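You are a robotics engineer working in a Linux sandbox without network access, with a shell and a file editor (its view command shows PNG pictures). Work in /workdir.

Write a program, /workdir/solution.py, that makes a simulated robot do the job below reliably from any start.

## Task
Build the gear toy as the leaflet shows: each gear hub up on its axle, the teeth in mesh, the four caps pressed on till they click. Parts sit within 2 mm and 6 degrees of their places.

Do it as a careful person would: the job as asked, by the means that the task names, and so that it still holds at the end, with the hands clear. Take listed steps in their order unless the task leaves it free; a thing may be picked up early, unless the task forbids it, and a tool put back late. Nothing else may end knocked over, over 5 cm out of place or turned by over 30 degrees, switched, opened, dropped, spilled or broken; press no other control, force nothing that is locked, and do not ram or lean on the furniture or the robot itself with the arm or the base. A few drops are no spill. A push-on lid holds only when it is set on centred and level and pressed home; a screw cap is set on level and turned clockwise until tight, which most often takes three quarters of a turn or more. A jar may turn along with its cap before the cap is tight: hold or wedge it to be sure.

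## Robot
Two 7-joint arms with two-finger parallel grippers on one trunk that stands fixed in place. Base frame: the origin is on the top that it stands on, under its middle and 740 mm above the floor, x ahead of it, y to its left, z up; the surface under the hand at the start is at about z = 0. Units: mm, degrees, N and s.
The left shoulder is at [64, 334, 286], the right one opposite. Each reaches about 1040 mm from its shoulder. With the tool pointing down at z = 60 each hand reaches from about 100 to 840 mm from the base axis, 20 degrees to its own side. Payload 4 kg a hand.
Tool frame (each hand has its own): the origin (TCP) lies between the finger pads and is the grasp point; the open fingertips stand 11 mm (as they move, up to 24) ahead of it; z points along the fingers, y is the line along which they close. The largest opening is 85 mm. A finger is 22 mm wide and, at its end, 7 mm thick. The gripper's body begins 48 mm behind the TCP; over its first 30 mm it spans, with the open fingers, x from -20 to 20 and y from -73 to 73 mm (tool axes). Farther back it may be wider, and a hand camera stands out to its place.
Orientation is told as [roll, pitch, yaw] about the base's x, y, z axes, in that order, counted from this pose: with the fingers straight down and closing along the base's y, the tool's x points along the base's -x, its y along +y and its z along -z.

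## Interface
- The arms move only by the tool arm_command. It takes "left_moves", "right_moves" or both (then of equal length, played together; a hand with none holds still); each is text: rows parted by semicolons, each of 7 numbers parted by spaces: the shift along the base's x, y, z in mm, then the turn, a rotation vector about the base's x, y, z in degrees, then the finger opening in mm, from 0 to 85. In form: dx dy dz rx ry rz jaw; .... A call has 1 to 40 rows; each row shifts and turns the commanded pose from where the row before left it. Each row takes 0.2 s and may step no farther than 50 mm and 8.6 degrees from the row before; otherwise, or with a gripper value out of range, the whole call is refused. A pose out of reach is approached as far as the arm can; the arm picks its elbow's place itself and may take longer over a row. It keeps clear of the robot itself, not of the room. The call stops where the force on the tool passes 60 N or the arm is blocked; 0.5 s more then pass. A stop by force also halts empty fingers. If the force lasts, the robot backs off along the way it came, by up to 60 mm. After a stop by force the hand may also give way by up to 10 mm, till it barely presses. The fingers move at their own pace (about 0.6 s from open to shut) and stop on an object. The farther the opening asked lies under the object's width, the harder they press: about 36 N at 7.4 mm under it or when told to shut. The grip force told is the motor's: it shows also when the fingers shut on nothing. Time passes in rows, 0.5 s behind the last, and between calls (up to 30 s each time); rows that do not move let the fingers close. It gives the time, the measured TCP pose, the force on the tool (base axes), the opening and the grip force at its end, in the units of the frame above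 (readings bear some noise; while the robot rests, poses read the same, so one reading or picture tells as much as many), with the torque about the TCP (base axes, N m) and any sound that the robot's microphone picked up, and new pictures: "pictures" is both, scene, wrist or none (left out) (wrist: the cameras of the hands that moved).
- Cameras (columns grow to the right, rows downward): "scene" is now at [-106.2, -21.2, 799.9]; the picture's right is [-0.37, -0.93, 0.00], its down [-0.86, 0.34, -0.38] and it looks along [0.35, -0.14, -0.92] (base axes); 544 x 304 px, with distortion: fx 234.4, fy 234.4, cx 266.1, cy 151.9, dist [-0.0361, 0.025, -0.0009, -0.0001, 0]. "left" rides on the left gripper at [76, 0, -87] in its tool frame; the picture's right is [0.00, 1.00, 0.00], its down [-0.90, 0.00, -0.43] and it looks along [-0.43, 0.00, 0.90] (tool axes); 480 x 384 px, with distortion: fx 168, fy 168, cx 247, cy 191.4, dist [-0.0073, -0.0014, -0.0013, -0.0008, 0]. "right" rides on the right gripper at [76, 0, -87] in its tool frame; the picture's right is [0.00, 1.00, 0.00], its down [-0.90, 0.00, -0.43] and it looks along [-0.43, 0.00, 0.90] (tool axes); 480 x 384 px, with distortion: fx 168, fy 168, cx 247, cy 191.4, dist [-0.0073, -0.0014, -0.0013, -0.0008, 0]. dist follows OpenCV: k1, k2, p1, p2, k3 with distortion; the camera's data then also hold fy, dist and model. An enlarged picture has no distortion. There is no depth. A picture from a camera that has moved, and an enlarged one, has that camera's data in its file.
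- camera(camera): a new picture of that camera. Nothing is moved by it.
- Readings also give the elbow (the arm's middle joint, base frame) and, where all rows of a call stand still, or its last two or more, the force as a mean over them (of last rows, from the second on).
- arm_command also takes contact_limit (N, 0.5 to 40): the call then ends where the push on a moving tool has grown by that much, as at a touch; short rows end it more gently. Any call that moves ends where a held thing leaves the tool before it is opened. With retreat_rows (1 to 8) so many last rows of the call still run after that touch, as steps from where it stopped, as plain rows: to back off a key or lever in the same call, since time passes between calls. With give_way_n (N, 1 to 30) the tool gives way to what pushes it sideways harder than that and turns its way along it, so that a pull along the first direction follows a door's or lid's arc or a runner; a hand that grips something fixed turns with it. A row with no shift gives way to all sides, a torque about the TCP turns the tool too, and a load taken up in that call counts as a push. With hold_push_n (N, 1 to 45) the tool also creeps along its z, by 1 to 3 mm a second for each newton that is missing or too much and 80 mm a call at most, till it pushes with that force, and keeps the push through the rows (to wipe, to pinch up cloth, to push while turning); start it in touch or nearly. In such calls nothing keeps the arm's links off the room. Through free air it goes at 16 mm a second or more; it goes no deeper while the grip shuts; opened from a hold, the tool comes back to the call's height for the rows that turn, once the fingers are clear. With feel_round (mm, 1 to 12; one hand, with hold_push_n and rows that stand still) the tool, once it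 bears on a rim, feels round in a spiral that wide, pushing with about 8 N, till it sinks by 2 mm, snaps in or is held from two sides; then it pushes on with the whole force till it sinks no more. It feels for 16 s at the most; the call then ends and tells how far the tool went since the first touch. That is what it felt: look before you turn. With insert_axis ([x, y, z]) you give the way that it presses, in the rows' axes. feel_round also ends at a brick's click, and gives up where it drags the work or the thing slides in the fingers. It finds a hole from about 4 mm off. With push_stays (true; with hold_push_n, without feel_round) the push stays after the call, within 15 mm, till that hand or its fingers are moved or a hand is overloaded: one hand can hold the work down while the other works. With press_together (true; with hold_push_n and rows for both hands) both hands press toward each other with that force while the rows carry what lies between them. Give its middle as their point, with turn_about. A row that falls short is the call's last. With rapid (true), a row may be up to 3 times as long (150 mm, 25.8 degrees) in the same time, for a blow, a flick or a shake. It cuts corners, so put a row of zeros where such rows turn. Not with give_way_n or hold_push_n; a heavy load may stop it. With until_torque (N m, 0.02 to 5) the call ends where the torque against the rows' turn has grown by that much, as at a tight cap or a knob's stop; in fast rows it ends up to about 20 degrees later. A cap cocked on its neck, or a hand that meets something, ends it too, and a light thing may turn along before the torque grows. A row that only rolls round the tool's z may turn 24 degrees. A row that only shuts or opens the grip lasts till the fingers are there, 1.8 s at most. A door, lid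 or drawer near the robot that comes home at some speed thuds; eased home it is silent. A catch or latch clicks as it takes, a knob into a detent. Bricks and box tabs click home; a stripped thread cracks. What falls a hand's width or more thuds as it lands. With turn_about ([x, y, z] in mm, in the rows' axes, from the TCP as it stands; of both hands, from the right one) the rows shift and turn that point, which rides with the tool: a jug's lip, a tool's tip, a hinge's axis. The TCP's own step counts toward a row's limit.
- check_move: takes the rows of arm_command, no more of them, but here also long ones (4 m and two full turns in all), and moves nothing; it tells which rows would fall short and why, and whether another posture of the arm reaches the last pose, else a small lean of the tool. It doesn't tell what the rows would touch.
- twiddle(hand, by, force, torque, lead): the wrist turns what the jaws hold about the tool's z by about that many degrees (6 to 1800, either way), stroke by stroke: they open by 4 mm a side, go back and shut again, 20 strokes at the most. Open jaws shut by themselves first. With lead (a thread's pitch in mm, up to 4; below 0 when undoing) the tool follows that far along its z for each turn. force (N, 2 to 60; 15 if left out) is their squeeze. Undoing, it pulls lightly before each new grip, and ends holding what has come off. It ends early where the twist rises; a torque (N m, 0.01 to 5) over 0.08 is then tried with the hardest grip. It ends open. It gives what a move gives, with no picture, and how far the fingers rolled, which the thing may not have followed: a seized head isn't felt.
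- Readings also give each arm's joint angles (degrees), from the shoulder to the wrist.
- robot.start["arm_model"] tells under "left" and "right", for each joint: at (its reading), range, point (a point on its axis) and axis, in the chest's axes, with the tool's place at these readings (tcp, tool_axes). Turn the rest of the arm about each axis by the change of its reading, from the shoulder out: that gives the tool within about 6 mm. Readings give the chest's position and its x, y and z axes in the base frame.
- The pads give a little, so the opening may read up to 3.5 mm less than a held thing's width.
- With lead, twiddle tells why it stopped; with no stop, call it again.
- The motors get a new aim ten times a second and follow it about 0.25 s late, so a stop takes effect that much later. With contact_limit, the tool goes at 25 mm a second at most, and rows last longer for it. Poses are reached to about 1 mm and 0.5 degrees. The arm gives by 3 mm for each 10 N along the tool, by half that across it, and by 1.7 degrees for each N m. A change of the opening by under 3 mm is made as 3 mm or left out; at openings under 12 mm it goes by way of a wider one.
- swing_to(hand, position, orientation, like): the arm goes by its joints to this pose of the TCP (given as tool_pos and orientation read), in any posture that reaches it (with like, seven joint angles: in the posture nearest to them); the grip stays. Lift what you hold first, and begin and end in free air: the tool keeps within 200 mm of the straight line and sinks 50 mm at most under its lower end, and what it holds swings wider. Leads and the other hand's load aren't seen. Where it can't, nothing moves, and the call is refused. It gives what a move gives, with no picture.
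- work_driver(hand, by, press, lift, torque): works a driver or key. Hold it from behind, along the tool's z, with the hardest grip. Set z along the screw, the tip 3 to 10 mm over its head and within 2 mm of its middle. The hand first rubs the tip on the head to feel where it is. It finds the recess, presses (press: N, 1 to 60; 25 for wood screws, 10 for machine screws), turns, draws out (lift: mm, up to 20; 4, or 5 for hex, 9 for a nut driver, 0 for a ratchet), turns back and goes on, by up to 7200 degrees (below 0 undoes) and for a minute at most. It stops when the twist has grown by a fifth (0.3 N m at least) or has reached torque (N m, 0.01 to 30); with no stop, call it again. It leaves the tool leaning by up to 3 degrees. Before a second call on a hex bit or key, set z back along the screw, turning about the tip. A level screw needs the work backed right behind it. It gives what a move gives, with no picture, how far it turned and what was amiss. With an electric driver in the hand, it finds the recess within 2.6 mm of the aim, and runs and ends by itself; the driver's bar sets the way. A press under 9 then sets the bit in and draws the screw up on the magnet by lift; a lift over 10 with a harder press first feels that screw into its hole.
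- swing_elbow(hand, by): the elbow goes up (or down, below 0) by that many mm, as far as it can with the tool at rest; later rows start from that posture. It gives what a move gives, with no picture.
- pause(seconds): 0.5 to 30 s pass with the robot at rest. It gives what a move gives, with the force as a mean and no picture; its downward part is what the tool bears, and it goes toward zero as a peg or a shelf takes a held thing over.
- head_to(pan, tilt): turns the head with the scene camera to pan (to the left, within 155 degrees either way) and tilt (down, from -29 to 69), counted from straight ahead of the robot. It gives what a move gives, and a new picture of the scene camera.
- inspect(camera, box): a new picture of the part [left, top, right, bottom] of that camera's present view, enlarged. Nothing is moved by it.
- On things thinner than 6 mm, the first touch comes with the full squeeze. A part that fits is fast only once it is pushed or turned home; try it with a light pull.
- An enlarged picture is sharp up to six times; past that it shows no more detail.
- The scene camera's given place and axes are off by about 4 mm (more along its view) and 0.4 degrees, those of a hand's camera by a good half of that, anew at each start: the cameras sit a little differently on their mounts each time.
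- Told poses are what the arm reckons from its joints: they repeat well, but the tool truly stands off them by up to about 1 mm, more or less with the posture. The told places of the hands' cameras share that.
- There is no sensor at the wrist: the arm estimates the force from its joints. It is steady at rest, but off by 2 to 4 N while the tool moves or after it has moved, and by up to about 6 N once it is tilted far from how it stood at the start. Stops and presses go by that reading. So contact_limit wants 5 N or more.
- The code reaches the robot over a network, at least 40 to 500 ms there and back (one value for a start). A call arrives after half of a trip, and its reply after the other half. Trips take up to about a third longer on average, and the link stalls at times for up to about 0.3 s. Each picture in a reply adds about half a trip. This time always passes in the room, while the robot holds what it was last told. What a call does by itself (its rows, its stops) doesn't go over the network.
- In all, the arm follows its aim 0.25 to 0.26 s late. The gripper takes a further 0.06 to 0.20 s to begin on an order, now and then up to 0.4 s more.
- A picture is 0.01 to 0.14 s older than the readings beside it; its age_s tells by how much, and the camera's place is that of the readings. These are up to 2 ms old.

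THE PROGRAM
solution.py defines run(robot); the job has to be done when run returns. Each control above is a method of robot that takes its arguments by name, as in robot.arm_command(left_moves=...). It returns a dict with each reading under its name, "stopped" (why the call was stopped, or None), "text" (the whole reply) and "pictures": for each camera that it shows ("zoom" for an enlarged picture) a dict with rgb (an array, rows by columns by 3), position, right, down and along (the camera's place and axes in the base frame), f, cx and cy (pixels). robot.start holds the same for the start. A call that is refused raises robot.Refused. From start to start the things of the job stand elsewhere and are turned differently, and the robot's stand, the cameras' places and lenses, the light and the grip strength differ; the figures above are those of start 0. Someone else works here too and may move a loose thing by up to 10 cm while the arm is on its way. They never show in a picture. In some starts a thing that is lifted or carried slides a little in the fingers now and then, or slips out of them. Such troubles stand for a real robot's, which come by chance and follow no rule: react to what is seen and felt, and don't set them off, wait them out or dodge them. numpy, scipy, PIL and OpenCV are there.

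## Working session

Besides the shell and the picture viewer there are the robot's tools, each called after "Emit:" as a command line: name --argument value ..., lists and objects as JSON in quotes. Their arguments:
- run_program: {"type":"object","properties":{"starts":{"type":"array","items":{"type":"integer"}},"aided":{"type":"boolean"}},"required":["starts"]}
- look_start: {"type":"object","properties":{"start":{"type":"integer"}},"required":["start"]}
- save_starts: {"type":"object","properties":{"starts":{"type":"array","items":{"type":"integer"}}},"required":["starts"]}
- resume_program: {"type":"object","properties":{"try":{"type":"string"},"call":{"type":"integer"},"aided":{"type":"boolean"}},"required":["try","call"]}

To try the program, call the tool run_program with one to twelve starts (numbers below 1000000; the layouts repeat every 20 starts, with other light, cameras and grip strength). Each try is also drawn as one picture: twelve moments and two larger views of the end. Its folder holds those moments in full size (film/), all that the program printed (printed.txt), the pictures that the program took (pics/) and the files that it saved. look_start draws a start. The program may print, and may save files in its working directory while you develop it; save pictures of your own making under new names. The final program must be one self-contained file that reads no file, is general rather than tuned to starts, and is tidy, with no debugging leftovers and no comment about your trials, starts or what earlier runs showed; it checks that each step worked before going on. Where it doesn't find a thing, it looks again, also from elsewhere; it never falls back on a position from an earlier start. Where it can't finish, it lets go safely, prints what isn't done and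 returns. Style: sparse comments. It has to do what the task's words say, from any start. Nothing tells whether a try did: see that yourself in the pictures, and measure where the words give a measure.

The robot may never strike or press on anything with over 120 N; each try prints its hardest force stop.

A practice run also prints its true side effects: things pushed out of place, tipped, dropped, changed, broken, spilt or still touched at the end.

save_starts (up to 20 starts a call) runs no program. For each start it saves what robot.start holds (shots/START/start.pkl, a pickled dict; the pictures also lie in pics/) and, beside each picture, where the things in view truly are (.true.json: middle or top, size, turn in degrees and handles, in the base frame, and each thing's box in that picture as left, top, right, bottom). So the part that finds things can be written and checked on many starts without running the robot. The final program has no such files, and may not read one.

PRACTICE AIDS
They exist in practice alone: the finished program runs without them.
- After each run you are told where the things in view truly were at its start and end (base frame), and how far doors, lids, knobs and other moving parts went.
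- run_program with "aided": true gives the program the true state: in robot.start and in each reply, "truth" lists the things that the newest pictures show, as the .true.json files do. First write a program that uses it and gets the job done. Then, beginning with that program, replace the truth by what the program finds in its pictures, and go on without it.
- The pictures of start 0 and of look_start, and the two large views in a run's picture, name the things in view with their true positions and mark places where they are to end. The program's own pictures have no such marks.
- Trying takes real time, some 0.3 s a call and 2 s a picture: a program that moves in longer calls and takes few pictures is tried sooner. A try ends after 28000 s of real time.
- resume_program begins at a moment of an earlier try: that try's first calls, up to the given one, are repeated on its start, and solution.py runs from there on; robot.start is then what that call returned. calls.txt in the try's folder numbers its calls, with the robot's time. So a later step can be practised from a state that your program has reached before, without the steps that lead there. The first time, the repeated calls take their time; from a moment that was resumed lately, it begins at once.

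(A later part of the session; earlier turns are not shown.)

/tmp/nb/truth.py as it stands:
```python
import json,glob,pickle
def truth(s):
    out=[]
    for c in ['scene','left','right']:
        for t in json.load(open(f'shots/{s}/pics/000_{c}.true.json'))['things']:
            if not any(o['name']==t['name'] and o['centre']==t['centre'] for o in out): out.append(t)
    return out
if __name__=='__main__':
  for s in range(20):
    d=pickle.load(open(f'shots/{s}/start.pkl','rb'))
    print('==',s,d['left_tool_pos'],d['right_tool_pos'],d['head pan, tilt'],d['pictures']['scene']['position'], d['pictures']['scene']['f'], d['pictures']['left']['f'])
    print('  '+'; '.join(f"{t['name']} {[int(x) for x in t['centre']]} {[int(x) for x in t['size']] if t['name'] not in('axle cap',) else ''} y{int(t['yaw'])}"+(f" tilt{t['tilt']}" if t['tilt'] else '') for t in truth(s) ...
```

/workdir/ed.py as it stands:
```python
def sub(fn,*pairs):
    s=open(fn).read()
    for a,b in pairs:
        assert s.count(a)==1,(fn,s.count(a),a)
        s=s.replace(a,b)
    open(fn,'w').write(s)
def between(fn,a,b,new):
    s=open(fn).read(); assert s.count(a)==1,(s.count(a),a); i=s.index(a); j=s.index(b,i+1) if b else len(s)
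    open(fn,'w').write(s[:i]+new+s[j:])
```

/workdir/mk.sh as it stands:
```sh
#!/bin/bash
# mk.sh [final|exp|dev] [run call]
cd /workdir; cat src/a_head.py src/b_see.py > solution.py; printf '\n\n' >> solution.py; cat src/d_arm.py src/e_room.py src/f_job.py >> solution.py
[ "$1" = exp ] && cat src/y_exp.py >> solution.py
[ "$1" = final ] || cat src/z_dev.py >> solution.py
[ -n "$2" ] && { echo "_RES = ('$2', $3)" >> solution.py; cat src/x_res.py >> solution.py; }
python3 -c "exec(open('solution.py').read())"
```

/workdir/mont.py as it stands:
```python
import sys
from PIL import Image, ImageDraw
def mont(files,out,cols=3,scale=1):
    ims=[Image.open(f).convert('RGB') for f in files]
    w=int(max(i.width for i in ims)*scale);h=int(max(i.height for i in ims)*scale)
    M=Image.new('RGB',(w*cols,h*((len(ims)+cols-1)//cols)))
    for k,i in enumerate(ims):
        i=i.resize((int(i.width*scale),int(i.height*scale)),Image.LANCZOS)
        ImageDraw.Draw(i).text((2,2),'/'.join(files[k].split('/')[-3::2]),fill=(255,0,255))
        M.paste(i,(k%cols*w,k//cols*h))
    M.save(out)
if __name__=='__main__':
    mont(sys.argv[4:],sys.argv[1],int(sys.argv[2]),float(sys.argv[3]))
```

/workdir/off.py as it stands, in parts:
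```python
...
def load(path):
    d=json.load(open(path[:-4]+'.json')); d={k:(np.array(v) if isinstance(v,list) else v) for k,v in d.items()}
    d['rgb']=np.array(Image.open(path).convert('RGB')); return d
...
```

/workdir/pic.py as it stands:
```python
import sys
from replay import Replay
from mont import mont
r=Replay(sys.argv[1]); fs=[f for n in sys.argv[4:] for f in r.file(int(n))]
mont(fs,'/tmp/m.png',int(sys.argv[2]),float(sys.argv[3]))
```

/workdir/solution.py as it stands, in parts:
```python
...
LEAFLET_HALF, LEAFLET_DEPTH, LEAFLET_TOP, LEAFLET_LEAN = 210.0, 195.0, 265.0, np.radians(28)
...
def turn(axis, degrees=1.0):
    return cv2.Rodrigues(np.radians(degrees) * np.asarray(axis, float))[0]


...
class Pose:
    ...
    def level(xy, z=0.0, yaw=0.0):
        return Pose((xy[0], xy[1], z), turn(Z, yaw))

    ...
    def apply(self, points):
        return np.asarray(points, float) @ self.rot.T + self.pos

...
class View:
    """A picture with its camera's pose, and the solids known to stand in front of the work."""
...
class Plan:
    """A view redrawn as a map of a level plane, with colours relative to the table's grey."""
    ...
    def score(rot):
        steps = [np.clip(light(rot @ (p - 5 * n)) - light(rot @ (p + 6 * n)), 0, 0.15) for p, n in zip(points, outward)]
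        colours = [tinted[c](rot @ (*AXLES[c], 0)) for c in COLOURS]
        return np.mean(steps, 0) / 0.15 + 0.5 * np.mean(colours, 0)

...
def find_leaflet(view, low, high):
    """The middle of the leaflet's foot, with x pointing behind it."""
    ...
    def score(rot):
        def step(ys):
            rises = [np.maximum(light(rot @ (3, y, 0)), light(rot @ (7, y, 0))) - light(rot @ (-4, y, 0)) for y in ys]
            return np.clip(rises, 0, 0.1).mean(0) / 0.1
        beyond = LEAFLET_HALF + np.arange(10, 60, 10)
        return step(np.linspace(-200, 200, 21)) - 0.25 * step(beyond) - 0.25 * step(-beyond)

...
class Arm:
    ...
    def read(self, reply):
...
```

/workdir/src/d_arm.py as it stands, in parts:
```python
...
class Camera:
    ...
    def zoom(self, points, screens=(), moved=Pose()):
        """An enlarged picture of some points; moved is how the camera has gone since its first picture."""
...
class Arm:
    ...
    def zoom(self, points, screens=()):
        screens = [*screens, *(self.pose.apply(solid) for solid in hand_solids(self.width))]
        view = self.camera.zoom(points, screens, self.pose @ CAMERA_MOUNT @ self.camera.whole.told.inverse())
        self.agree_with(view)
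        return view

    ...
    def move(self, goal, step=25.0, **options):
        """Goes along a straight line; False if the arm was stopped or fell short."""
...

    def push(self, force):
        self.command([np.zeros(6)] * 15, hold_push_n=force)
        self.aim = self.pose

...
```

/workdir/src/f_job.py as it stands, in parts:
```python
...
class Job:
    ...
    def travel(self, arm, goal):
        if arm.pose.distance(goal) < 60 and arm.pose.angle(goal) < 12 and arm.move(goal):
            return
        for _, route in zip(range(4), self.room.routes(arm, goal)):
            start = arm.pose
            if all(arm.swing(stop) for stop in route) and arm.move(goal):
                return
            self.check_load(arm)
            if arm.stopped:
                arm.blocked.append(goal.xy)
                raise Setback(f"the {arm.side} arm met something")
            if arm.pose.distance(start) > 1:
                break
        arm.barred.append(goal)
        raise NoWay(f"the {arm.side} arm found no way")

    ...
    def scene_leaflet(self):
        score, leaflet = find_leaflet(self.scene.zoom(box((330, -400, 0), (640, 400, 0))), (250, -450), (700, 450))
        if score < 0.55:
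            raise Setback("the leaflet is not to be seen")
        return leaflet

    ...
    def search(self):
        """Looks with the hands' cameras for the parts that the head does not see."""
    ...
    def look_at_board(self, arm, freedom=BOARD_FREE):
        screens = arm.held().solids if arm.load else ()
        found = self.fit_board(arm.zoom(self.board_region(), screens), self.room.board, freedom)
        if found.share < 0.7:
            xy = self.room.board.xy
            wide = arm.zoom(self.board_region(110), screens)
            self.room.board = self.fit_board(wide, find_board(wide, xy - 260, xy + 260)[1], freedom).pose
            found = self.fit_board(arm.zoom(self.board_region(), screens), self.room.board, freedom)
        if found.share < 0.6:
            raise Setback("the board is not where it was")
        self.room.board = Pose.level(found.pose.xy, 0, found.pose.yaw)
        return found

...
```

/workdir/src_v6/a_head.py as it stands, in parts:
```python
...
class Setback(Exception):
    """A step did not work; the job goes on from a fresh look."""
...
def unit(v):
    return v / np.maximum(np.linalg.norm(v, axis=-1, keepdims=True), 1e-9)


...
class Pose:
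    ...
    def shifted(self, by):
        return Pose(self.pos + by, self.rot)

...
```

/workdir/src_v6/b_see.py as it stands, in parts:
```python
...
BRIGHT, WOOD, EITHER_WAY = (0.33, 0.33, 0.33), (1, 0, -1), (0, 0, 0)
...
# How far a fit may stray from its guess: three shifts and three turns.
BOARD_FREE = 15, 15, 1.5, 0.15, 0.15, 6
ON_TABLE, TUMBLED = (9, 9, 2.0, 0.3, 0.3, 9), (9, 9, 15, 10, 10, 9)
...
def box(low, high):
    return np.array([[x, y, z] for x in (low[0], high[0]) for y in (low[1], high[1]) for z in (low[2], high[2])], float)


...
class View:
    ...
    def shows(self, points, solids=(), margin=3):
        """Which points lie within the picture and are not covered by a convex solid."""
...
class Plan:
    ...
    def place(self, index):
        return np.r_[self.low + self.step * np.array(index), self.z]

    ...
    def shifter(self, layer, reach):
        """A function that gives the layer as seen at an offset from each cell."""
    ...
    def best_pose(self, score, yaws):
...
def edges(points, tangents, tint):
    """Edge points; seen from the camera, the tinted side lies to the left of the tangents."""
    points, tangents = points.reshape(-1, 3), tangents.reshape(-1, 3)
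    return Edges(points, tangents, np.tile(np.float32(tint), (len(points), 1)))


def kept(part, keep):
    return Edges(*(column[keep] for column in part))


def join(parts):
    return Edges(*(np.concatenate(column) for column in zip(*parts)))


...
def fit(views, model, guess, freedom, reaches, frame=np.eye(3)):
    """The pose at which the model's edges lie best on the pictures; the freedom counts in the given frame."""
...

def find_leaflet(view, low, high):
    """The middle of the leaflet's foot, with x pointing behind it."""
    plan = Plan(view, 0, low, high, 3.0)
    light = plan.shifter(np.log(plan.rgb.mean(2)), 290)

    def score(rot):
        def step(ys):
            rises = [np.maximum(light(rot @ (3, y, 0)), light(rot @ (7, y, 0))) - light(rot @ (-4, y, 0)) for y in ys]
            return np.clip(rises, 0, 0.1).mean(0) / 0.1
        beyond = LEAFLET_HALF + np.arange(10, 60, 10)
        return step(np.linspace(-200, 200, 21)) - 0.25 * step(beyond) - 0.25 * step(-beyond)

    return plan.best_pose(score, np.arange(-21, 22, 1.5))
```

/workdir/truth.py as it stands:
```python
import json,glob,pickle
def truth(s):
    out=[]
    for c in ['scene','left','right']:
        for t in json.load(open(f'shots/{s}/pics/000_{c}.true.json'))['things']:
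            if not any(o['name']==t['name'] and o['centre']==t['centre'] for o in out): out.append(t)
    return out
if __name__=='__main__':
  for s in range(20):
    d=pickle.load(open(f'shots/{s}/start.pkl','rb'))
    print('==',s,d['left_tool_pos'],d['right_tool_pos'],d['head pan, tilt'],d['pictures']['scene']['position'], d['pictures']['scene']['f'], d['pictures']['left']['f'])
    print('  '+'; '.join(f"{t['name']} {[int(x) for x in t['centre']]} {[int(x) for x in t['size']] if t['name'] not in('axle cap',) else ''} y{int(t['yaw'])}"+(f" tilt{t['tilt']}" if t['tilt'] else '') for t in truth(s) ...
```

View /workdir/runs/030_start76/film.png

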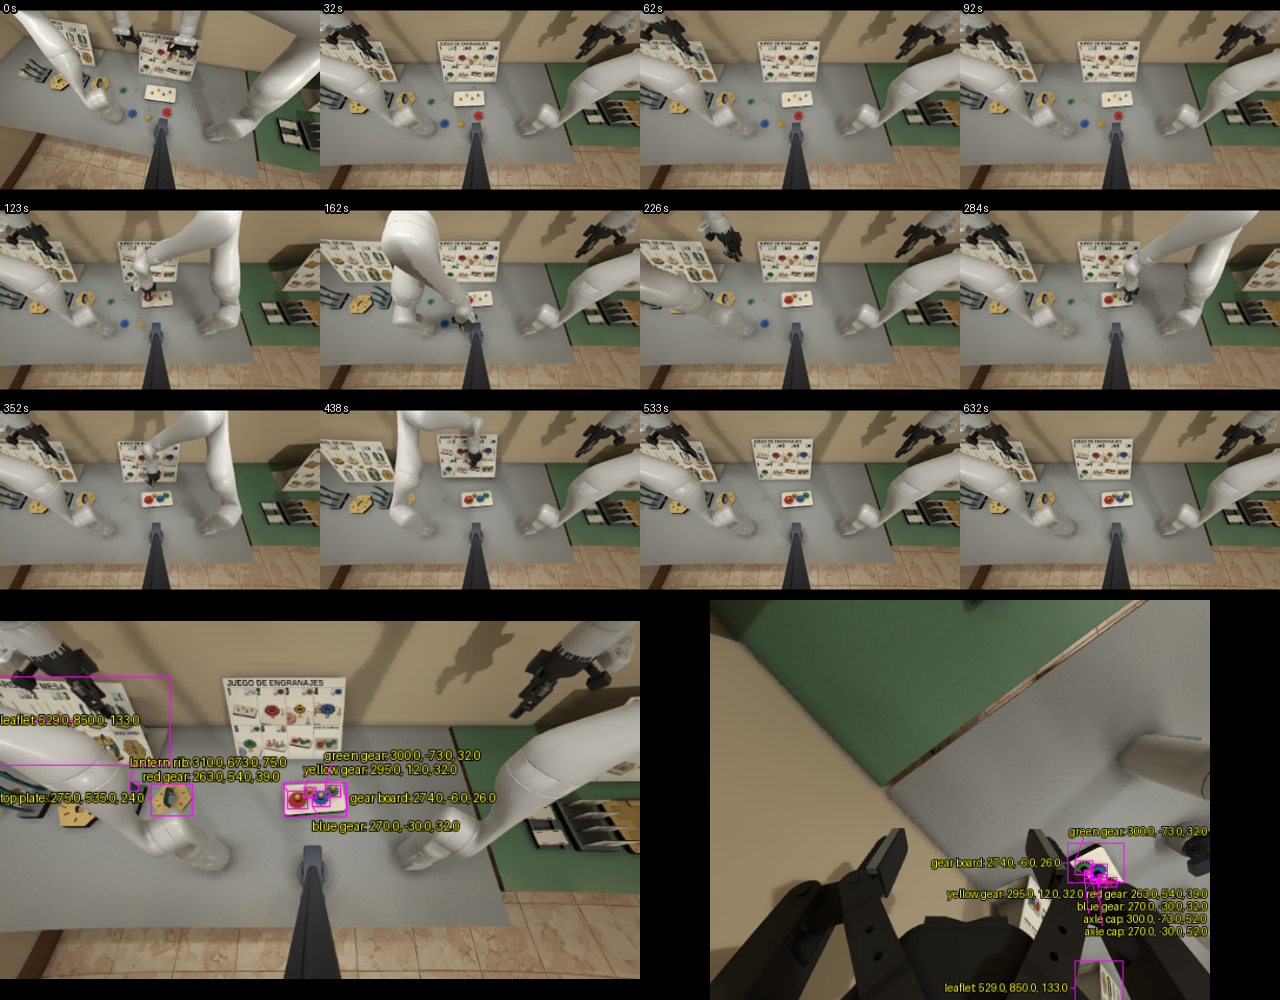

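```bash
cd /workdir && cat > leaf_data.py <<'E'
import glob,json,pickle,re,numpy as np
from PIL import Image
from truth import truth
out=[]
for run in sorted(glob.glob('runs/*_start*')):
    s=int(run.split('start')[1])
    if not glob.glob(run+'/rec.pkl'): continue
    rec=pickle.load(open(run+'/rec.pkl','rb'))
    idx=[i for i,r in enumerate(rec) if r[0]=='head_to']
    if not idx or idx[0]+1>=len(rec) or rec[idx[0]+1][0]!='inspect': continue
    want={'whole':rec[idx[0]][2]['pictures']['scene'],'zoom':rec[idx[0]+1][2]['pictures']['zoom']}
    got={}
    for f in sorted(glob.glob(run+'/pics/*.png'))[:12]:
        a=np.array(Image.open(f).convert('RGB'))
        for k,p in want.items():
            if p['rgb']==(a.shape,int(a.sum())): got[k]={**p,'rgb':a}
    t=[t for t in truth(s%20) if t['name']=='leaflet' and abs(t['centre'][1])<300]
    if len(got)==2 and t and not any(o['s']==s for o in out): out.append(dict(run=run,s=s,true=t[0],**got))
pickle.dump(out,open('leaf.pkl','wb')); print(len(out),[o['s'] for o in out]); print(out[0]['true'], out[0]['zoom']['rgb'].shape)
E
python3 leaf_data.py; python3 - <<'E'
import pickle,numpy as np
from PIL import Image
d=pickle.load(open('/workdir/leaf.pkl','rb'))
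ims=[Image.fromarray(o['zoom']['rgb']).resize((400,224)) for o in d if o['s']>=60]
W=Image.new('RGB',(1600,224*5))
for i,m in enumerate(ims[:20]): W.paste(m,(400*(i%4),224*(i//4)))
W.save('/tmp/m.png')
E
```

```text
42 [3, 4, 7, 2, 8, 9, 0, 10, 5, 11, 12, 14, 25, 33, 35, 36, 38, 39, 1, 45, 55, 58, 60, 61, 62, 63, 64, 65, 66, 67, 68, 69, 70, 71, 72, 73, 74, 75, 76, 77, 78, 79]
{'name': 'leaflet', 'centre': [573.0, 23.0, 133.0], 'size': [420.0, 193.0, 265.0], 'yaw': -90.0, 'tilt': 0, 'foot_top_z': [0.0, 265.0], 'box': [252, 50, 379, 145]} (307, 544, 3)
```

View /tmp/m.png

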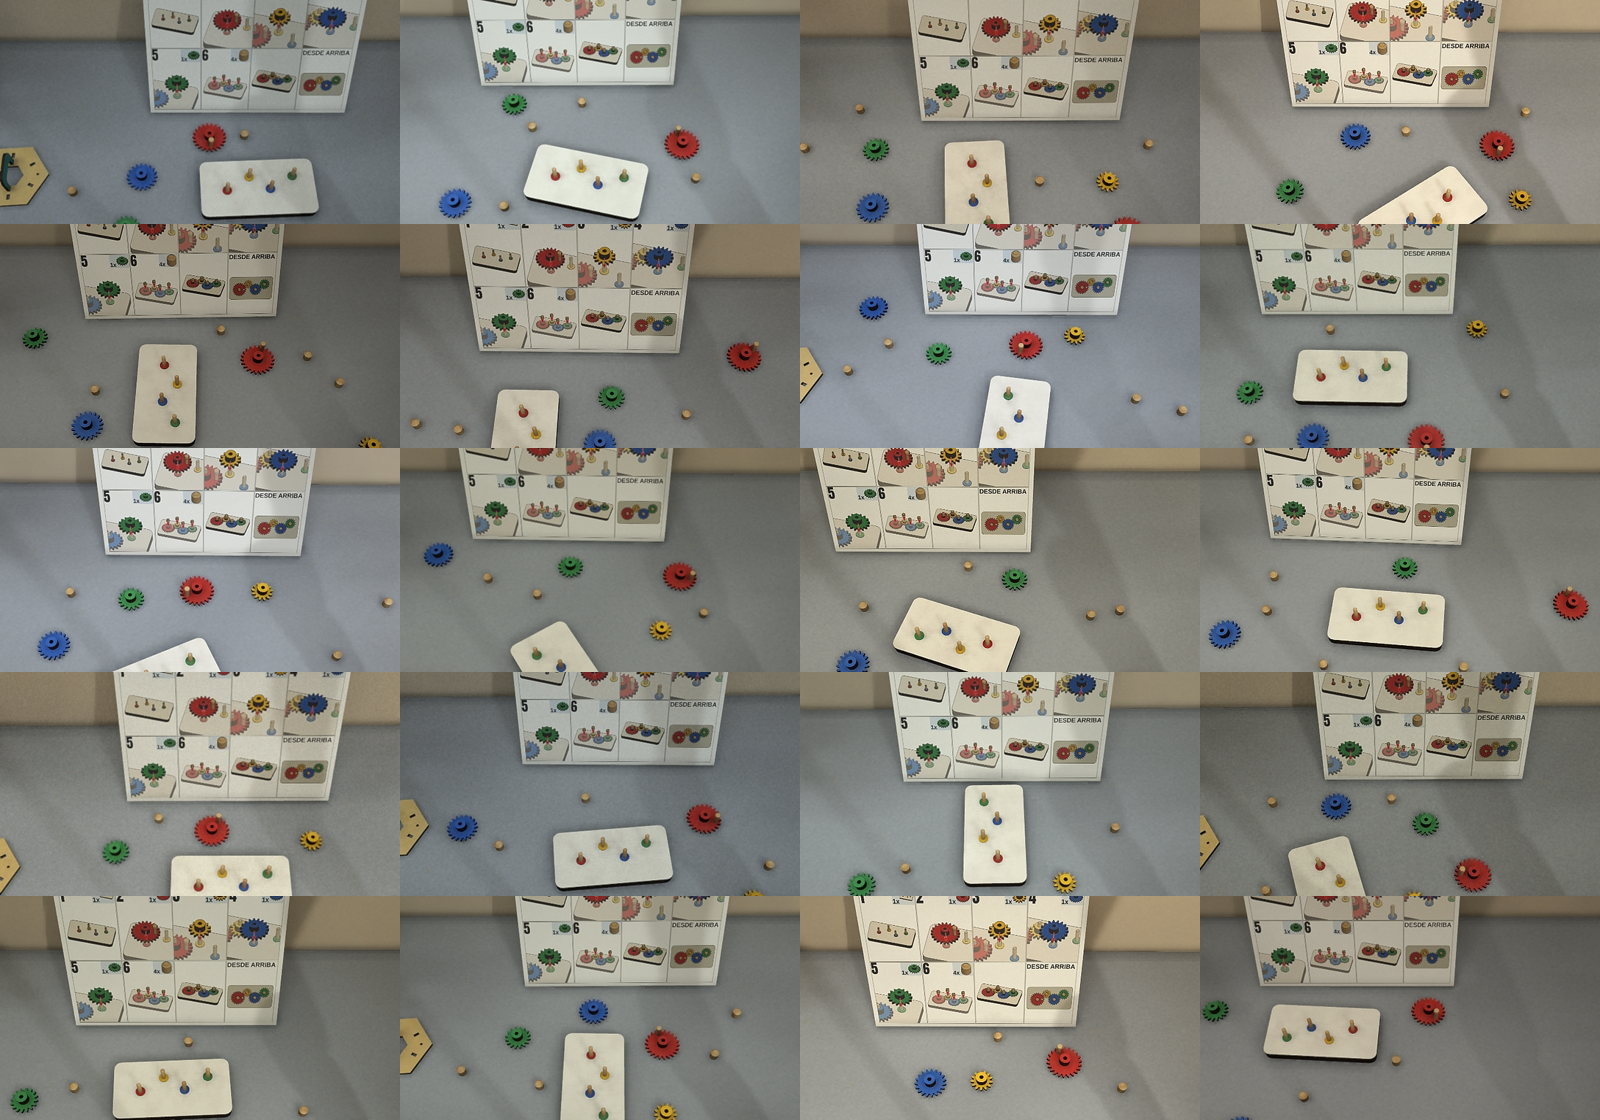

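```bash
cd /workdir && python3 - <<'E'
import pickle,numpy as np
rec=pickle.load(open('runs/030_start76/rec.pkl','rb'))
for i in range(274,295):
    n,k,r=rec[i]
    if isinstance(r,str): print(i,n,'REF',r[:100]); continue
    if n=='inspect': continue
    side=k.get('hand') or ('left' if 'left_moves' in k else 'right')
    print(i,n,side,np.round(k.get('position',[]),0),r[side+'_tool_pos'],r[side+'_force'],r['stopped'],[l for l in r['text'].split('\n') if l.strip() and not l.startswith(('left_','right_','t:','chest','head'))])
E
```

```text
274 arm_command left [] [294.8, 12.2, 124.2] [-0.4, -0.4, 1.1] None ["left joints allow a turn about the tool's z of: [230.0, -250.0]"]
276 swing_to left [521.  24. 117.] [511.1, 21.4, 126.0] [-25.2, 3.8, 24.1] None []
277 swing_to left [521.  24. 117.] [507.2, 9.5, 126.3] [-26.6, -11.3, 20.8] None []
278 swing_to left [521.  24. 117.] [504.9, 34.4, 125.9] [-26.7, 14.3, 25.1] None []
279 swing_to left [521.  24. 117.] [505.5, 11.5, 122.5] [-28.7, -8.2, 16.4] None []
280 swing_to left [521.  24. 117.] [505.2, 30.6, 122.6] [-29.3, 14.5, 20.0] None []
281 swing_to left [521.  24. 117.] [506.1, 7.9, 125.5] [-29.5, -14.1, 18.5] None []
282 swing_to left [521.  24. 117.] [505.3, 29.0, 121.9] [-28.0, 8.5, 19.3] None []
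283 swing_to left [360. 299. 360.] [360.6, 298.9, 359.9] [-0.7, 0.9, 2.3] None []
284 swing_to left [405. 570. 340.] [405.0, 570.2, 339.7] [-1.3, 0.4, 1.0] None []
285 arm_command left [] [405.1, 569.8, 339.8] [-1.3, 0.4, 1.1] None ["left joints allow a turn about the tool's z of: [320.0, -90.0]"]
286 swing_to right [ 359. -300.  360.] [358.4, -300.1, 360.0] [0.0, 0.7, 0.8] None []
287 swing_to right [520.  25. 116.] [511.8, 20.7, 127.7] [-22.4, -15.9, 26.3] None []
288 swing_to right [520.  25. 116.] [507.2, 18.4, 129.4] [-25.5, -17.2, 30.0] None []
289 swing_to right [520.  25. 116.] [503.7, 40.1, 125.5] [-24.2, 7.2, 18.6] None []
290 swing_to right [520.  25. 116.] [504.8, 24.5, 122.6] [-31.2, -12.4, 19.5] None []
291 swing_to right [520.  25. 116.] [503.4, 38.5, 121.7] [-23.9, 8.0, 13.1] None []
292 swing_to right [ 359. -300.  360.] [358.4, -300.5, 359.6] [-0.5, 0.9, 1.0] None []
293 swing_to right [ 403. -571.  340.] [402.9, -571.7, 339.7] [0.6, 1.5, 1.6] None []
294 arm_command right [] [403.1, -570.8, 340.1] [0.7, 1.6, 1.5] None ["right joints allow a turn about the tool's z of: [90.0, -320.0]"]
```

```bash
cd /workdir && cat > leaf_t.py <<'E'
import pickle,sys,numpy as np
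exec(open('solution.py').read().split('# ---- development only')[0])
d=pickle.load(open('leaf.pkl','rb'))
def scores(view):
    keep={}
    old=Plan.best_pose
    def bp(self,score,yaws):
        keep['m']=np.max([score(turn(Z,y)) for y in yaws],0); keep['p']=self
        return old(self,score,yaws)
    Plan.best_pose=bp
    s,pose=find_leaflet(view,(250,-450),(700,450)); Plan.best_pose=old
    return s,pose,keep['m'],keep['p']
rows=[]
for o in d:
    s,pose,m,p=scores(View(o['zoom'])); c=o['true']['centre']; t=np.array([c[0]-97,c[1]])
    i,j=np.indices(m.shape); x,y=p.low[0]+i*p.step,p.low[1]+j*p.step
    near=(abs(x-t[0])<30)&(abs(y-t[1])<40); offx=abs(x-t[0])>=30
    rows.append((m[near].max(),m[offx].max(),m[~near].max(),*(pose.xy-t)))
    if len(sys.argv)>1 or m[near].max()-m[offx].max()<0.25: print(o['s'],np.round(rows[-1],2))
r=np.array(rows); print('true min',r[:,0].min().round(2),'false-x max',r[:,1].max().round(2),'min margin x',(r[:,0]-r[:,1]).min().round(2),'any',(r[:,0]-r[:,2]).min().round(2),'err',r[:,3:].min(0),r[:,3:].max(0))
E
python3 leaf_t.py
```

```text
3 [ 1.    0.78  0.9  -1.   10.  ]
4 [ 0.99  0.79  0.88  9.   14.  ]
7 [ 0.97  0.78  0.91  9.   -4.  ]
2 [ 1.   0.8  0.9  1.  -8. ]
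8 [ 1.    0.79  0.9   2.   -5.  ]
9 [0.99 0.74 0.88 4.   1.  ]
0 [ 1.  1.  1.  2. -5.]
10 [ 0.99  0.83  0.95  1.   20.  ]
5 [ 0.99  0.92  0.92 13.    5.  ]
11 [ 1.    0.77  0.9  -1.    4.  ]
12 [ 1.    0.96  0.96 10.   11.  ]
14 [ 0.99  0.77  0.89 11.    3.  ]
25 [ 0.99  0.96  0.96 -2.    2.  ]
33 [ 1.    0.78  0.87 14.   -4.  ]
35 [ 1.    0.84  0.92 -1.   -4.  ]
36 [ 1.    0.91  0.93 -2.   -2.  ]
38 [  1.     0.84   0.91  -5.   -14.  ]
45 [   0.99    0.99    0.99  220.   -445.  ]
55 [ 0.99  0.97  0.97 -1.    2.  ]
58 [ 0.99  0.96  0.96  1.   -5.  ]
60 [ 1.    0.91  0.91 -4.   -5.  ]
61 [ 1.    0.9   0.91 18.    7.  ]
62 [ 0.99  0.78  0.91 -2.   -5.  ]
63 [ 1.    0.79  0.91 17.   13.  ]
64 [1.   0.82 0.9  6.   8.  ]
65 [0.99 0.96 0.96 1.   2.  ]
66 [1.   0.77 0.91 3.   2.  ]
67 [ 0.97  0.75  0.9   6.   -1.  ]
68 [ 1.    0.83  0.92  8.   -2.  ]
69 [ 1.    0.76  0.92 -8.   13.  ]
70 [ 0.99  0.83  0.94  1.   -4.  ]
71 [ 1.    0.78  0.81 -1.   13.  ]
72 [ 1.  1.  1.  4. -1.]
73 [ 0.99  0.77  0.9  -1.   -4.  ]
74 [1.   0.86 0.9  5.   9.  ]
75 [ 0.99  0.83  0.92  8.   -4.  ]
76 [   0.99    0.99    0.99  211.   -458.  ]
77 [  1.     0.82   0.92  12.   -16.  ]
78 [ 0.99  0.95  0.95  1.   10.  ]
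79 [ 0.99  0.77  0.91  3.   -4.  ]
true min 0.97 false-x max 1.0 min margin x -0.0 any -0.0 err [  -8. -458.] [220.  20.]
```

```bash
cd /workdir && python3 - <<'E'
from ed import *
between('src/b_see.py','def find_leaflet(',None,'''def leaflet_model(view, pose):
    """The foot and the sides of the leaflet's face."""
    slope = turn(Y, np.degrees(LEAFLET_LEAN)) @ Z
    foot, side = np.linspace(-0.95, 0.95, 30)[:, None] * LEAFLET_HALF * Y, np.linspace(10, 200, 15)[:, None] * slope
    lines = (foot, -Y), (side - LEAFLET_HALF * Y, slope), (side + LEAFLET_HALF * Y, -slope)
    outline = join(edges(points, np.tile(along, (len(points), 1)), BRIGHT) for points, along in lines)
    return kept(outline, view.shows(pose.apply(outline.points)))


def find_leaflet(view, low, high):
    """Fits the leaflet to a light edge with print behind it; the origin is the middle of its foot."""
    plan = Plan(view, 0, low, high, 3.0)
    grey = np.log(plan.rgb.mean(2))
    detail = np.abs(grey - ndi.median_filter(grey, 9)) * ndi.binary_erosion(plan.valid, iterations=4)
    light, printed = (plan.shifter(layer, 290) for layer in (grey, np.minimum(ndi.uniform_filter(detail, 25) / 0.04, 1)))
    across, beyond = np.linspace(-200, 200, 21), LEAFLET_HALF + np.arange(10, 60, 10)

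    def score(rot):
        def step(ys):
            rises = [np.maximum(light(rot @ (3, y, 0)), light(rot @ (7, y, 0))) - light(rot @ (-4, y, 0)) for y in ys]
            return np.clip(rises, 0, 0.1).mean(0) / 0.1
        edge = step(across) - 0.25 * step(beyond) - 0.25 * step(-beyond)
        return edge * np.mean([printed(rot @ (70, y, 0)) for y in across[2:-2:2]], 0)

    return fit([view], leaflet_model, plan.best_pose(score, np.arange(-21, 22, 1.5))[1], LEAFLET_FREE, (25, 12, 6, 4))
''')
sub('src/b_see.py',('BOARD_FREE = 15, 15, 1.5, 0.15, 0.15, 6','BOARD_FREE, LEAFLET_FREE = (15, 15, 1.5, 0.15, 0.15, 6), (15, 30, 1, 0.2, 1, 3)'))
E
./mk.sh dev; cat > leaf_t.py <<'E'
import pickle,sys,numpy as np
exec(open('solution.py').read().split('# ---- development only')[0])
d=pickle.load(open('leaf.pkl','rb'))
def scores(view):
    keep={}
    old=Plan.best_pose
    def bp(self,score,yaws):
        keep['m']=np.max([score(turn(Z,y)) for y in yaws],0); keep['p']=self
        return old(self,score,yaws)
    Plan.best_pose=bp
    f=find_leaflet(view,(250,-450),(700,450)); Plan.best_pose=old
    return f,keep['m'],keep['p']
rows=[]
for o in d:
    v=View(o['zoom']); f,m,p=scores(v); c=o['true']['centre']; t=np.array([c[0]-97,c[1]])
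    i,j=np.indices(m.shape); x,y=p.low[0]+i*p.step,p.low[1]+j*p.step
    near=(abs(x-t[0])<30)&(abs(y-t[1])<40); offx=abs(x-t[0])>=30
    k=np.unravel_index((m*offx).argmax(),m.shape); wrong=fit([v],leaflet_model,Pose.level(p.place(k)),LEAFLET_FREE,(25,12,6,4))
    wall=fit([v],leaflet_model,Pose.level((t[0]+208,-300)),LEAFLET_FREE,(25,12,6,4))
    rows.append((m[near].max(),m[offx].max(),m[~near].max(),f.share,wrong.share*(abs(wrong.pose.pos[0]-f.pose.pos[0])>12),wall.share,*(f.pose.xy-t),f.pose.yaw-o['true']['yaw']-90,f.pose.tilt))
    if len(sys.argv)>1: print(o['s'],np.round(rows[-1],2))
r=np.array(rows); np.set_printoptions(precision=2,suppress=True,linewidth=200); print('true falsex falseany share wrongshare wallshare ex ey eyaw tilt'); print(r.min(0)); print(np.median(r,0)); print(r.max(0)); print('margin',(r[:,0]-r[:,1]).min())
E
python3 leaf_t.py
```

```text
true falsex falseany share wrongshare wallshare ex ey eyaw tilt
[ 0.97  0.57  0.81  0.71  0.    0.   -3.85 -9.67 -0.59  0.09]
[ 1.    0.75  0.91  1.    0.23  0.45  3.93 -0.33  0.15  1.24]
[ 1.    0.9   0.95  1.    0.5   0.84 17.97  9.53  0.97  2.92]
margin 0.09387427568435669
```

```bash
cd /workdir && sed -i 's/    if len(sys.argv)>1: print(o\[.s.\],np.round(rows\[-1\],2))/    if rows[-1][1]>0.8 or f.share<0.9: print(o["s"],np.round(rows[-1],2),p.place(k)[:2]-t)/' leaf_t.py && python3 -c "
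import numpy as np; np.set_printoptions(suppress=True,linewidth=200); exec(open('leaf_t.py').read())"
```

```text
4 [ 0.99  0.7   0.88  0.84  0.16  0.39  5.47 -0.9   0.19  2.26] [63. 74.]
9 [ 0.99  0.61  0.88  0.89  0.25  0.77  4.67 -0.42  0.24  2.12] [52. 40.]
5 [ 0.99  0.73  0.89  0.88  0.22  0.31 13.9  -0.64  0.3   2.31] [61. 41.]
12 [1.   0.72 0.91 0.82 0.28 0.31 7.31 2.09 0.3  2.92] [52. 38.]
14 [ 0.99  0.77  0.89  0.85  0.15  0.45 10.73  4.91 -0.59  2.65] [59. 45.]
33 [ 1.    0.62  0.87  0.71  0.    0.42 11.19 -1.13 -0.06  2.56] [38. 23.]
36 [ 1.    0.82  0.93  1.    0.15  0.54  0.46 -5.26  0.35  1.32] [43. 34.]
38 [ 1.    0.82  0.91  1.    0.32  0.51 -3.36 -3.65  0.15  0.49] [178. -65.]
45 [0.99 0.75 0.86 0.88 0.18 0.6  8.24 9.53 0.12 1.32] [52. 50.]
58 [ 0.99  0.84  0.92  1.    0.39  0.56  1.04 -0.35 -0.07  0.11] [88.  4.]
61 [ 1.    0.9   0.91  0.95  0.    0.45 17.97  1.1   0.25  2.23] [30. 16.]
63 [ 1.    0.75  0.91  0.88  0.4   0.35 16.24 -0.31 -0.04  2.08] [110. -17.]
74 [ 1.    0.86  0.9   1.    0.21  0.41  5.19 -0.68  0.21  0.18] [53. 39.]
75 [0.99 0.83 0.92 0.8  0.2  0.41 9.55 3.   0.17 2.71] [56. 38.]
76 [0.99 0.85 0.94 1.   0.39 0.57 3.04 3.   0.09 1.27] [88.  7.]
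79 [ 0.99  0.67  0.91  0.86  0.    0.84  3.74 -5.27  0.06  2.66] [ 36. -40.]
true falsex falseany share wrongshare wallshare ex ey eyaw tilt
[ 0.97  0.57  0.81  0.71  0.    0.   -3.85 -9.67 -0.59  0.09]
[ 1.    0.75  0.91  1.    0.23  0.45  3.93 -0.33  0.15  1.24]
[ 1.    0.9   0.95  1.    0.5   0.84 17.97  9.53  0.97  2.92]
margin 0.09387427568435669
```

```bash
cd /workdir && python3 - <<'E'
from ed import *
sub('src/b_see.py',('''        def step(ys):
            rises = [np.maximum(light(rot @ (3, y, 0)), light(rot @ (7, y, 0))) - light(rot @ (-4, y, 0)) for y in ys]
            return np.clip(rises, 0, 0.1).mean(0) / 0.1
''','''        def lightest(xs, y):
            return np.max([light(rot @ (x, y, 0)) for x in xs], 0)

        def step(ys):
            return np.clip([lightest((3, 7), y) - lightest((-4, -14), y) for y in ys], 0, 0.1).mean(0) / 0.1

'''))
E
./mk.sh dev; sed -i 's/f.pose.tilt))/rotvec(f.pose.rot)[1]))/' leaf_t.py;  python3 -c "
import numpy as np; np.set_printoptions(suppress=True,linewidth=200); exec(open('leaf_t.py').read())"
```

```text
4 [ 1.    0.6   0.86  0.86  0.25  0.39  5.45 -0.86  0.21 -2.26] [39. 56.]
9 [ 1.    0.52  0.86  0.89  0.    0.77  4.68 -0.39  0.25 -2.12] [34. 19.]
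10 [ 1.    0.6   0.95  0.88  0.47  0.    1.97  6.71  0.3  -1.31] [109.   2.]
5 [ 1.    0.67  0.9   0.87  0.49  0.31 13.9  -0.7   0.28 -2.31] [115.  -7.]
12 [ 1.    0.67  0.91  0.82  0.3   0.31  7.3   2.22  0.34 -2.88] [103. -70.]
14 [ 0.86  0.67  0.74  0.85  0.15  0.45 10.75  4.97 -0.57 -2.66] [ 68. -48.]
33 [ 1.    0.58  0.89  0.71  0.    0.42 11.19 -1.13 -0.06 -2.56] [35. 80.]
45 [ 1.    0.68  0.87  0.88  0.46  0.6   8.24  9.53  0.12 -1.31] [109.  -7.]
61 [ 1.    0.92  0.92  0.95  0.    0.45 17.97  1.1   0.25 -2.23] [ 30. -11.]
63 [ 1.    0.63  0.9   0.88  0.45  0.35 16.23 -0.23 -0.01 -2.08] [122. -20.]
75 [ 1.    0.66  0.91  0.8   0.24  0.41  9.55  3.    0.17 -2.71] [113.   2.]
79 [ 1.    0.62  0.92  0.86  0.3   0.84  3.74 -5.27  0.06 -2.66] [-180.   -4.]
true falsex falseany share wrongshare wallshare ex ey eyaw tilt
[ 0.86  0.45  0.74  0.71  0.    0.   -3.84 -9.65 -0.57 -2.88]
[ 1.    0.66  0.91  1.    0.32  0.45  3.92 -0.29  0.15 -0.33]
[ 1.    0.92  0.95  1.    0.49  0.84 17.97  9.53  0.97  2.52]
margin 0.08418840169906616
```

```bash
cd /workdir && sed -i 's/(15, 30, 1, 0.2, 1, 3)/(15, 30, 3, 0.4, 3, 3)/' src/b_see.py && python3 - <<'E'
from ed import *
between('src/f_job.py','    def scene_leaflet(self):','    def survey','''    def scene_leaflet(self, margin=0.0):
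        found = find_leaflet(self.scene.zoom(box((330, -400, 0), (640, 400, 0))), (250, -450), (700, 450))
        if found.share < 0.55:
            raise Setback("the leaflet is not to be seen")
        return Pose.level(found.pose.pos - margin * X, 0, found.pose.yaw)

''')
E
./mk.sh dev; python3 -c "
import numpy as np; np.set_printoptions(suppress=True,linewidth=200); exec(open('leaf_t.py').read())"
```

```text
61 [ 1.    0.92  0.92  1.    0.    0.45 12.73  1.07  0.27  0.13] [ 30. -11.]
true falsex falseany share wrongshare wallshare ex ey eyaw tilt
[  0.86   0.45   0.74   1.     0.     0.    -6.6  -10.01  -0.45  -1.09]
[ 1.    0.66  0.91  1.    0.34  0.45  0.78 -0.12  0.08  1.48]
[ 1.    0.92  0.95  1.    0.82  0.84 12.73 10.17  0.96  2.26]
margin 0.08418840169906616
```

```bash
cd /workdir && python3 - <<'E'
from ed import *
sub('src/f_job.py',('def scene_leaflet(self, margin=0.0):','def scene_leaflet(self):'),('found.share < 0.55:\n            raise Setback("the leaflet','found.share < 0.75:\n            raise Setback("the leaflet'),('found.pose.pos - margin * X, 0','found.pose.xy, 0'),
('''            if arm.stopped:
                arm.blocked.append(goal.xy)
''','''            if arm.stopped or arm.back_off():
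                arm.blocked.append(goal.xy)
'''))
sub('src/d_arm.py',('''    def push(self, force):''','''    def back_off(self):
        """Gives way to what the tool bears on; False if it bears on nothing."""
        bears = np.linalg.norm(self.force) > 12
        if bears:
            self.move(self.pose.shifted(20 * unit(self.force)))
        return bears

    def push(self, force):'''))
E
./mk.sh dev; python3 - <<'E'
import pickle
rec=pickle.load(open('runs/030_start73/rec.pkl','rb'))
for i in range(214,232):
    n,k,r=rec[i]; print(i,n,r['left_tool_pos'],r['left_width'],r['left_finger_force'],r['stopped'])
E
python3 pic.py runs/030_start73 4 0.7 216 221 223 226; awk '/#223 > set_down/,/#336 > fit_part/' runs/030_start73/trace.txt | grep -vE "travel|measure" | cut -c1-220 | head -50
```

```text
214 arm_command [328.9, 208.7, 68.7] 35.4 0.1 None
215 arm_command [328.9, 208.7, 26.4] 35.4 0.1 None
  #223 > set_down left yellow
   #223 > free_spot left yellow () = ([400.00 0.00 0.00 y-40.1 r[0. 0.]],cap[400.00 0.00 0.00 y-40.1 r[0. 0.]])
   #225 > look_at_load left = False Fit([399.20 -2.62 70.86 y-39.1 r[-15.52  -8.4 ]] 0.33 n23) cap[0.36 0.00 25.56 y-22.3 r0.1]
   #227 > let_go left 18 
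  #231 > pick cap yellow
   #234 > spot left cap[400.00 0.00 0.00 y-40.1 r[0. 0.]]
    #235 > identify left cap [405.5  -9.5   8. ] (arr,arr,arr,arr,arr,arr,arr,arr) = Fit([411.88 -5.21 8.30 y-62.8 r89.7] 1.00 n60)
   < spot = cap[411.88 -5.21 8.30 y-62.8 r89.7]
   #239 > spot left cap[411.88 -5.21 8.30 y-62.8 r89.7]
    #240 > identify left cap [405.84  -9.62   8.  ] (arr,arr,arr,arr,arr,arr,arr,arr) = Fit([412.39 -5.74 9.78 y-61.7 r[  0.79 -92.47]] 1.00 n60)
   < spot = cap[412.39 -5.74 9.78 y-61.7 r[  0.79 -92.47]]
   #241 > close_on left cap[412.39 -5.74 9.78 y-61.7 r[  0.79 -92.47]] [6.51 0.00 28.90 y180.0 r24.0]
   < close_on = True
  < pick = Grasp(83 left [6.51 0.00 28.90 y180.0 r24.0] False) cap[5.82 0.00 24.26 y66.8 r66.5]
  #249 > set_down left yellow
   #249 > free_spot left yellow () = ([400.00 0.00 4.02 y1.4 r[ 20.18 -19.41]],cap[397.32 -2.96 0.00 y5.0 r[ 0. -0.]])
   #254 > look_at_load left = True Fit([396.45 -4.24 71.16 y4.8 r[-1.58  1.43]] 0.62 n37) cap[2.58 0.48 28.35 y49.2 r36.7]
   #256 > let_go left 18 
  #260 > pick cap yellow
   #263 > spot left cap[397.32 -2.96 0.00 y5.0 r[ 0. -0.]]
    #264 > identify left cap [387.82 -18.46   8.  ] (arr,arr,arr,arr,arr,arr,arr,arr) = Fit([388.44 -18.88 17.79 y180.0 r0.0] 1.00 n80)
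   < spot = cap[388.44 -18.88 17.79 y180.0 r0.0]
   #268 > spot left cap[388.44 -18.88 17.79 y180.0 r0.0]
    #269 > identify left cap [389.94 -19.38   8.  ] (arr,arr,arr,arr,arr,arr,arr,arr) = Fit([388.57 -19.22 18.30 y180.0 r0.0] 1.00 n80)
   < spot = cap[388.57 -19.22 18.30 y180.0 r0.0]
   #270 > close_on left cap[388.57 -19.22 18.30 y180.0 r0.0] [8.48 -0.00 28.68 y-0.0 r32.0]
   < close_on = True
  < pick = Grasp(308 left [8.48 -0.00 28.68 y-0.0 r32.0] False) cap[-1.40 0.00 13.17 y-180.0 r[-0.   31.78]]
  #278 > set_down left yellow
   #278 > free_spot left yellow () = ([400.00 0.00 15.45 y80.0 r70.0],cap[400.09 0.50 8.50 y-10.0 r[80.26 56.2 ]])
   #280 > look_at_load left = True Fit([399.44 -0.86 83.19 y80.3 r70.1] 0.88 n51) cap[-1.23 0.44 13.23 y-179.9 r[ 0.06 31.95]]
   #282 > let_go left 18 
  #286 > pick cap yellow
   #290 > spot left cap[400.09 0.50 8.50 y-10.0 r[80.26 56.2 ]]
    #291 > identify left cap [402.11   1.63   8.  ] (arr,arr,arr,arr,arr,arr,arr,arr) = Fit([403.53 6.83 8.29 y-9.3 r[ 86.17 -19.74]] 1.00 n60)
   < spot = cap[403.53 6.83 8.29 y-9.3 r[ 86.17 -19.74]]
   #292 > close_on left cap[403.53 6.83 8.29 y-9.3 r[ 86.17 -19.74]] [6.41 -1.13 28.90 y-10.0 r24.0]
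   < close_on = True
  < pick = Grasp(88 left [6.41 -1.13 28.90 y-10.0 r24.0] False) cap[-5.39 0.01 24.02 y-83.9 r63.9]
  #300 > set_down left yellow
   #300 > free_spot left yellow () = ([400.00 0.00 4.29 y-31.8 r[26.52 -9.  ]],cap[398.67 -3.76 0.00 y-33.4 r[0. 0.]])
   #303 > look_at_load left = True Fit([398.97 -1.03 72.71 y-31.3 r[ 30.66 -10.19]] 1.00 n35) cap[-5.00 0.39 24.10 y-84.9 r68.5]
   #305 > let_go left 18 
  #309 > pick cap yellow
   #312 > spot left cap[398.67 -3.76 0.00 y-33.4 r[0. 0.]]
    #313 > identify left cap [402.17   3.74   8.  ] (arr,arr,arr,arr,arr,arr,arr,arr) = Fit([401.59 2.95 0.37 y-0.0 r[ 0.   -0.01]] 1.00 n60)
   < spot = cap[401.59 2.95 0.37 y-0.0 r[ 0.   -0.01]]
   #314 > close_on left cap[401.59 2.95 0.37 y-0.0 r[ 0.   -0.01]] [0.00 0.00 26.50 y-33.7 r0.0]
   < close_on = True
  < pick = Grasp(-12 left [0.00 0.00 26.50 y-33.7 r0.0] True) cap[0.26 -0.00 25.80 y-33.9 r0.2]Traceback (most recent call last):
  File "<stdin>", line 4, in <module>
KeyError: 'left_tool_pos'
```

View /tmp/m.png

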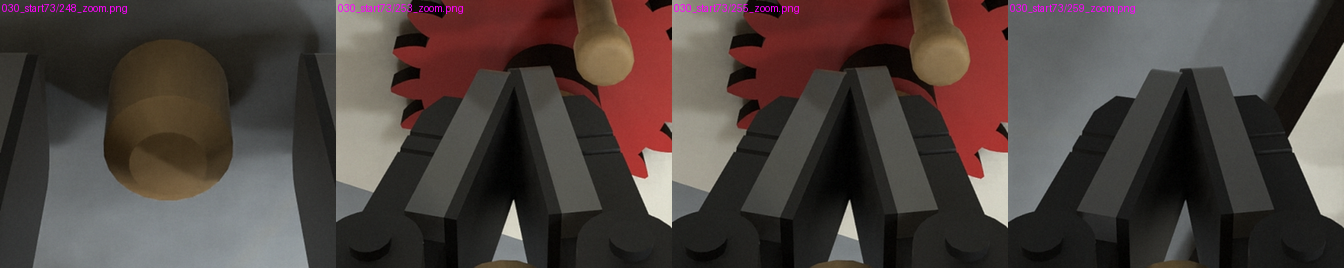

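```bash
cd /workdir && python3 - <<'E'
import pickle
rec=pickle.load(open('runs/030_start73/rec.pkl','rb'))
for i in range(214,232):
    n,k,r=rec[i]
    if 'left_width' in r: print(i,n,r['left_tool_pos'],r['left_width'],r['left_finger_force'],r['stopped'])
E
python3 - <<'E'
import sys; sys.path.insert(0,'/workdir')
import os; os.chdir('/workdir')
os.system('python3 pic.py runs/030_start73 4 0.7 255 281 304 264; cp /tmp/m.png /tmp/m2.png')
E
```

```text
214 arm_command [328.9, 208.7, 68.7] 35.4 0.1 None
215 arm_command [328.9, 208.7, 26.4] 35.4 0.1 None
217 arm_command [329.1, 208.6, 26.6] 16.7 23.4 None
218 arm_command [329.0, 208.5, 94.1] 16.7 23.2 None
219 swing_to [307.3, 28.7, 93.4] 13.3 13.8 None
220 arm_command [307.4, 28.7, 93.5] 13.3 13.2 None
222 arm_command [307.4, 28.7, 93.5] 13.3 13.1 None
224 swing_to [400.9, -1.0, 93.7] 13.3 13.3 None
225 arm_command [400.4, -1.0, 93.9] 13.3 14.2 None
227 arm_command [400.7, -0.8, 23.6] 13.3 13.2 None
228 arm_command [400.9, -0.5, 24.3] 16.7 17.0 None
229 arm_command [400.7, -0.6, 24.2] 16.7 0.9 None
230 arm_command [400.9, -0.3, 23.6] 34.7 0.1 None
231 arm_command [400.9, -0.7, 105.5] 34.7 0.0 None
```

View /tmp/m2.png

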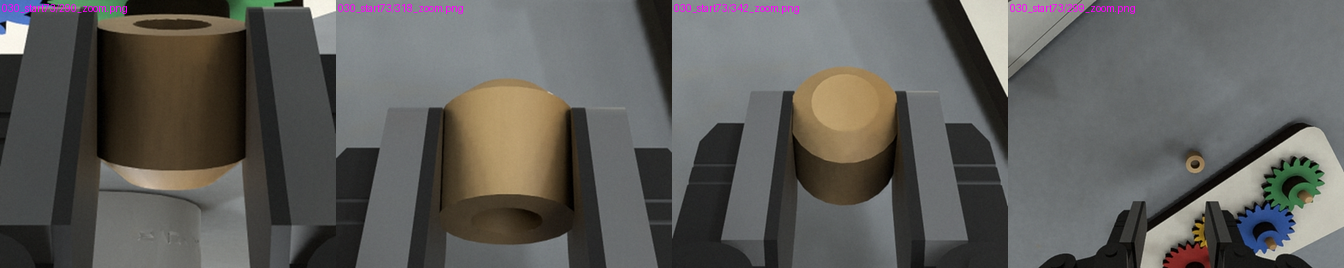

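```bash
cd /workdir && cat > audit.py <<'E'
"""anomalies in dev runs: force at the end of free moves, leaflet error, phantom parts, refusals"""
import sys,re,pickle,numpy as np
from truth import truth
for run in sys.argv[1:]:
    s=int(run.split('start')[1].strip('/')); out=[]
    try: rec=pickle.load(open(run+'/rec.pkl','rb')); tr=open(run+'/trace.txt').read()
    except OSError: continue
    T=truth(s%20); leaf=[t for t in T if t['name']=='leaflet' and abs(t['centre'][1])<300]
    hard=[]
    for i,(n,k,r) in enumerate(rec):
        if isinstance(r,str) or n not in('swing_to','arm_command'): continue
        side=k.get('hand') or ('left' if 'left_moves' in k else 'right'); f=np.linalg.norm(r[side+'_force']); z=r[side+'_tool_pos'][2]
        if (n=='swing_to' and (f>7 or r['stopped'] and 'left the tool' not in r['text'])) or (n=='arm_command' and (f>7 and z>90 or f>42)): hard.append(f'#{i}{n[0]}:{f:.0f}N@z{z:.0f}')
    if hard: out.append('FORCE '+' '.join(hard[:6]))
    for m in re.finditer(r'#(\d+) > scene_leaflet = \[(\S+) (\S+)',tr):
        if leaf and np.abs(np.array([float(m[2])+97,float(m[3])])-leaf[0]['centre'][:2]).max()>21: out.append(f'LEAF#{m[1]} {m[2]} {m[3]}')
    m=re.search(r'take_stock.*',tr)
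    if m:
        ps=re.findall(r'(red|yellow|blue|green|cap)\[(\S+) (\S+)',m[0])
        for kind,x,y in ps:
            d=min([np.hypot(t['centre'][0]-float(x),t['centre'][1]-float(y)) for t in T if kind in t['name']],default=999)
            if d>14: out.append(f'OFF {kind}({x},{y}) {d:.0f}')
        if len(ps)<8: out.append(f'stock{len(ps)}')
    for key in('REFUSED','found no way','met something','Traceback','thud','> drag','> press_cap','left the tool','not where it was','not seen seated'):
        c=len(re.findall(r'^ *(?:#\d+ .*|! .*|)'+key,tr,re.M))
        if c: out.append(f'{key}×{c}')
    print(run.split('/')[-1],len(rec),' | '.join(out))
E
python3 audit.py runs/020* runs/029* runs/030*
```

```text
020_start45 480 LEAF#7 652.00 -405.00 | LEAF#33 424.00 129.00 | LEAF#364 424.00 126.00 | found no way×1
020_start55 341 
020_start58 314 REFUSED×2 | found no way×3
029_start60 332 
029_start61 332 left the tool×1
029_start62 309 
029_start63 323 
029_start64 298 
029_start65 400 found no way×1 | left the tool×1
029_start66 313 
029_start67 315 left the tool×1
029_start68 384 left the tool×2
029_start69 302 
030_start70 323 left the tool×1
030_start71 315 
030_start72 355 
030_start73 397 OFF cap(163.72,-137.36) 222
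030_start74 331 
030_start75 315 
030_start76 372 FORCE #276s:35N@z126 #277s:36N@z126 #278s:39N@z126 #279s:34N@z122 #280s:38N@z123 #281s:38N@z126 | LEAF#8 643.00 -408.00 | LEAF#38 643.00 -402.00 | LEAF#295 460.00 108.00 | OFF cap(520.63,25.20) 132 | found no way×12
030_start77 294 
030_start78 356 REFUSED×1 | found no way×2
030_start79 311 
```

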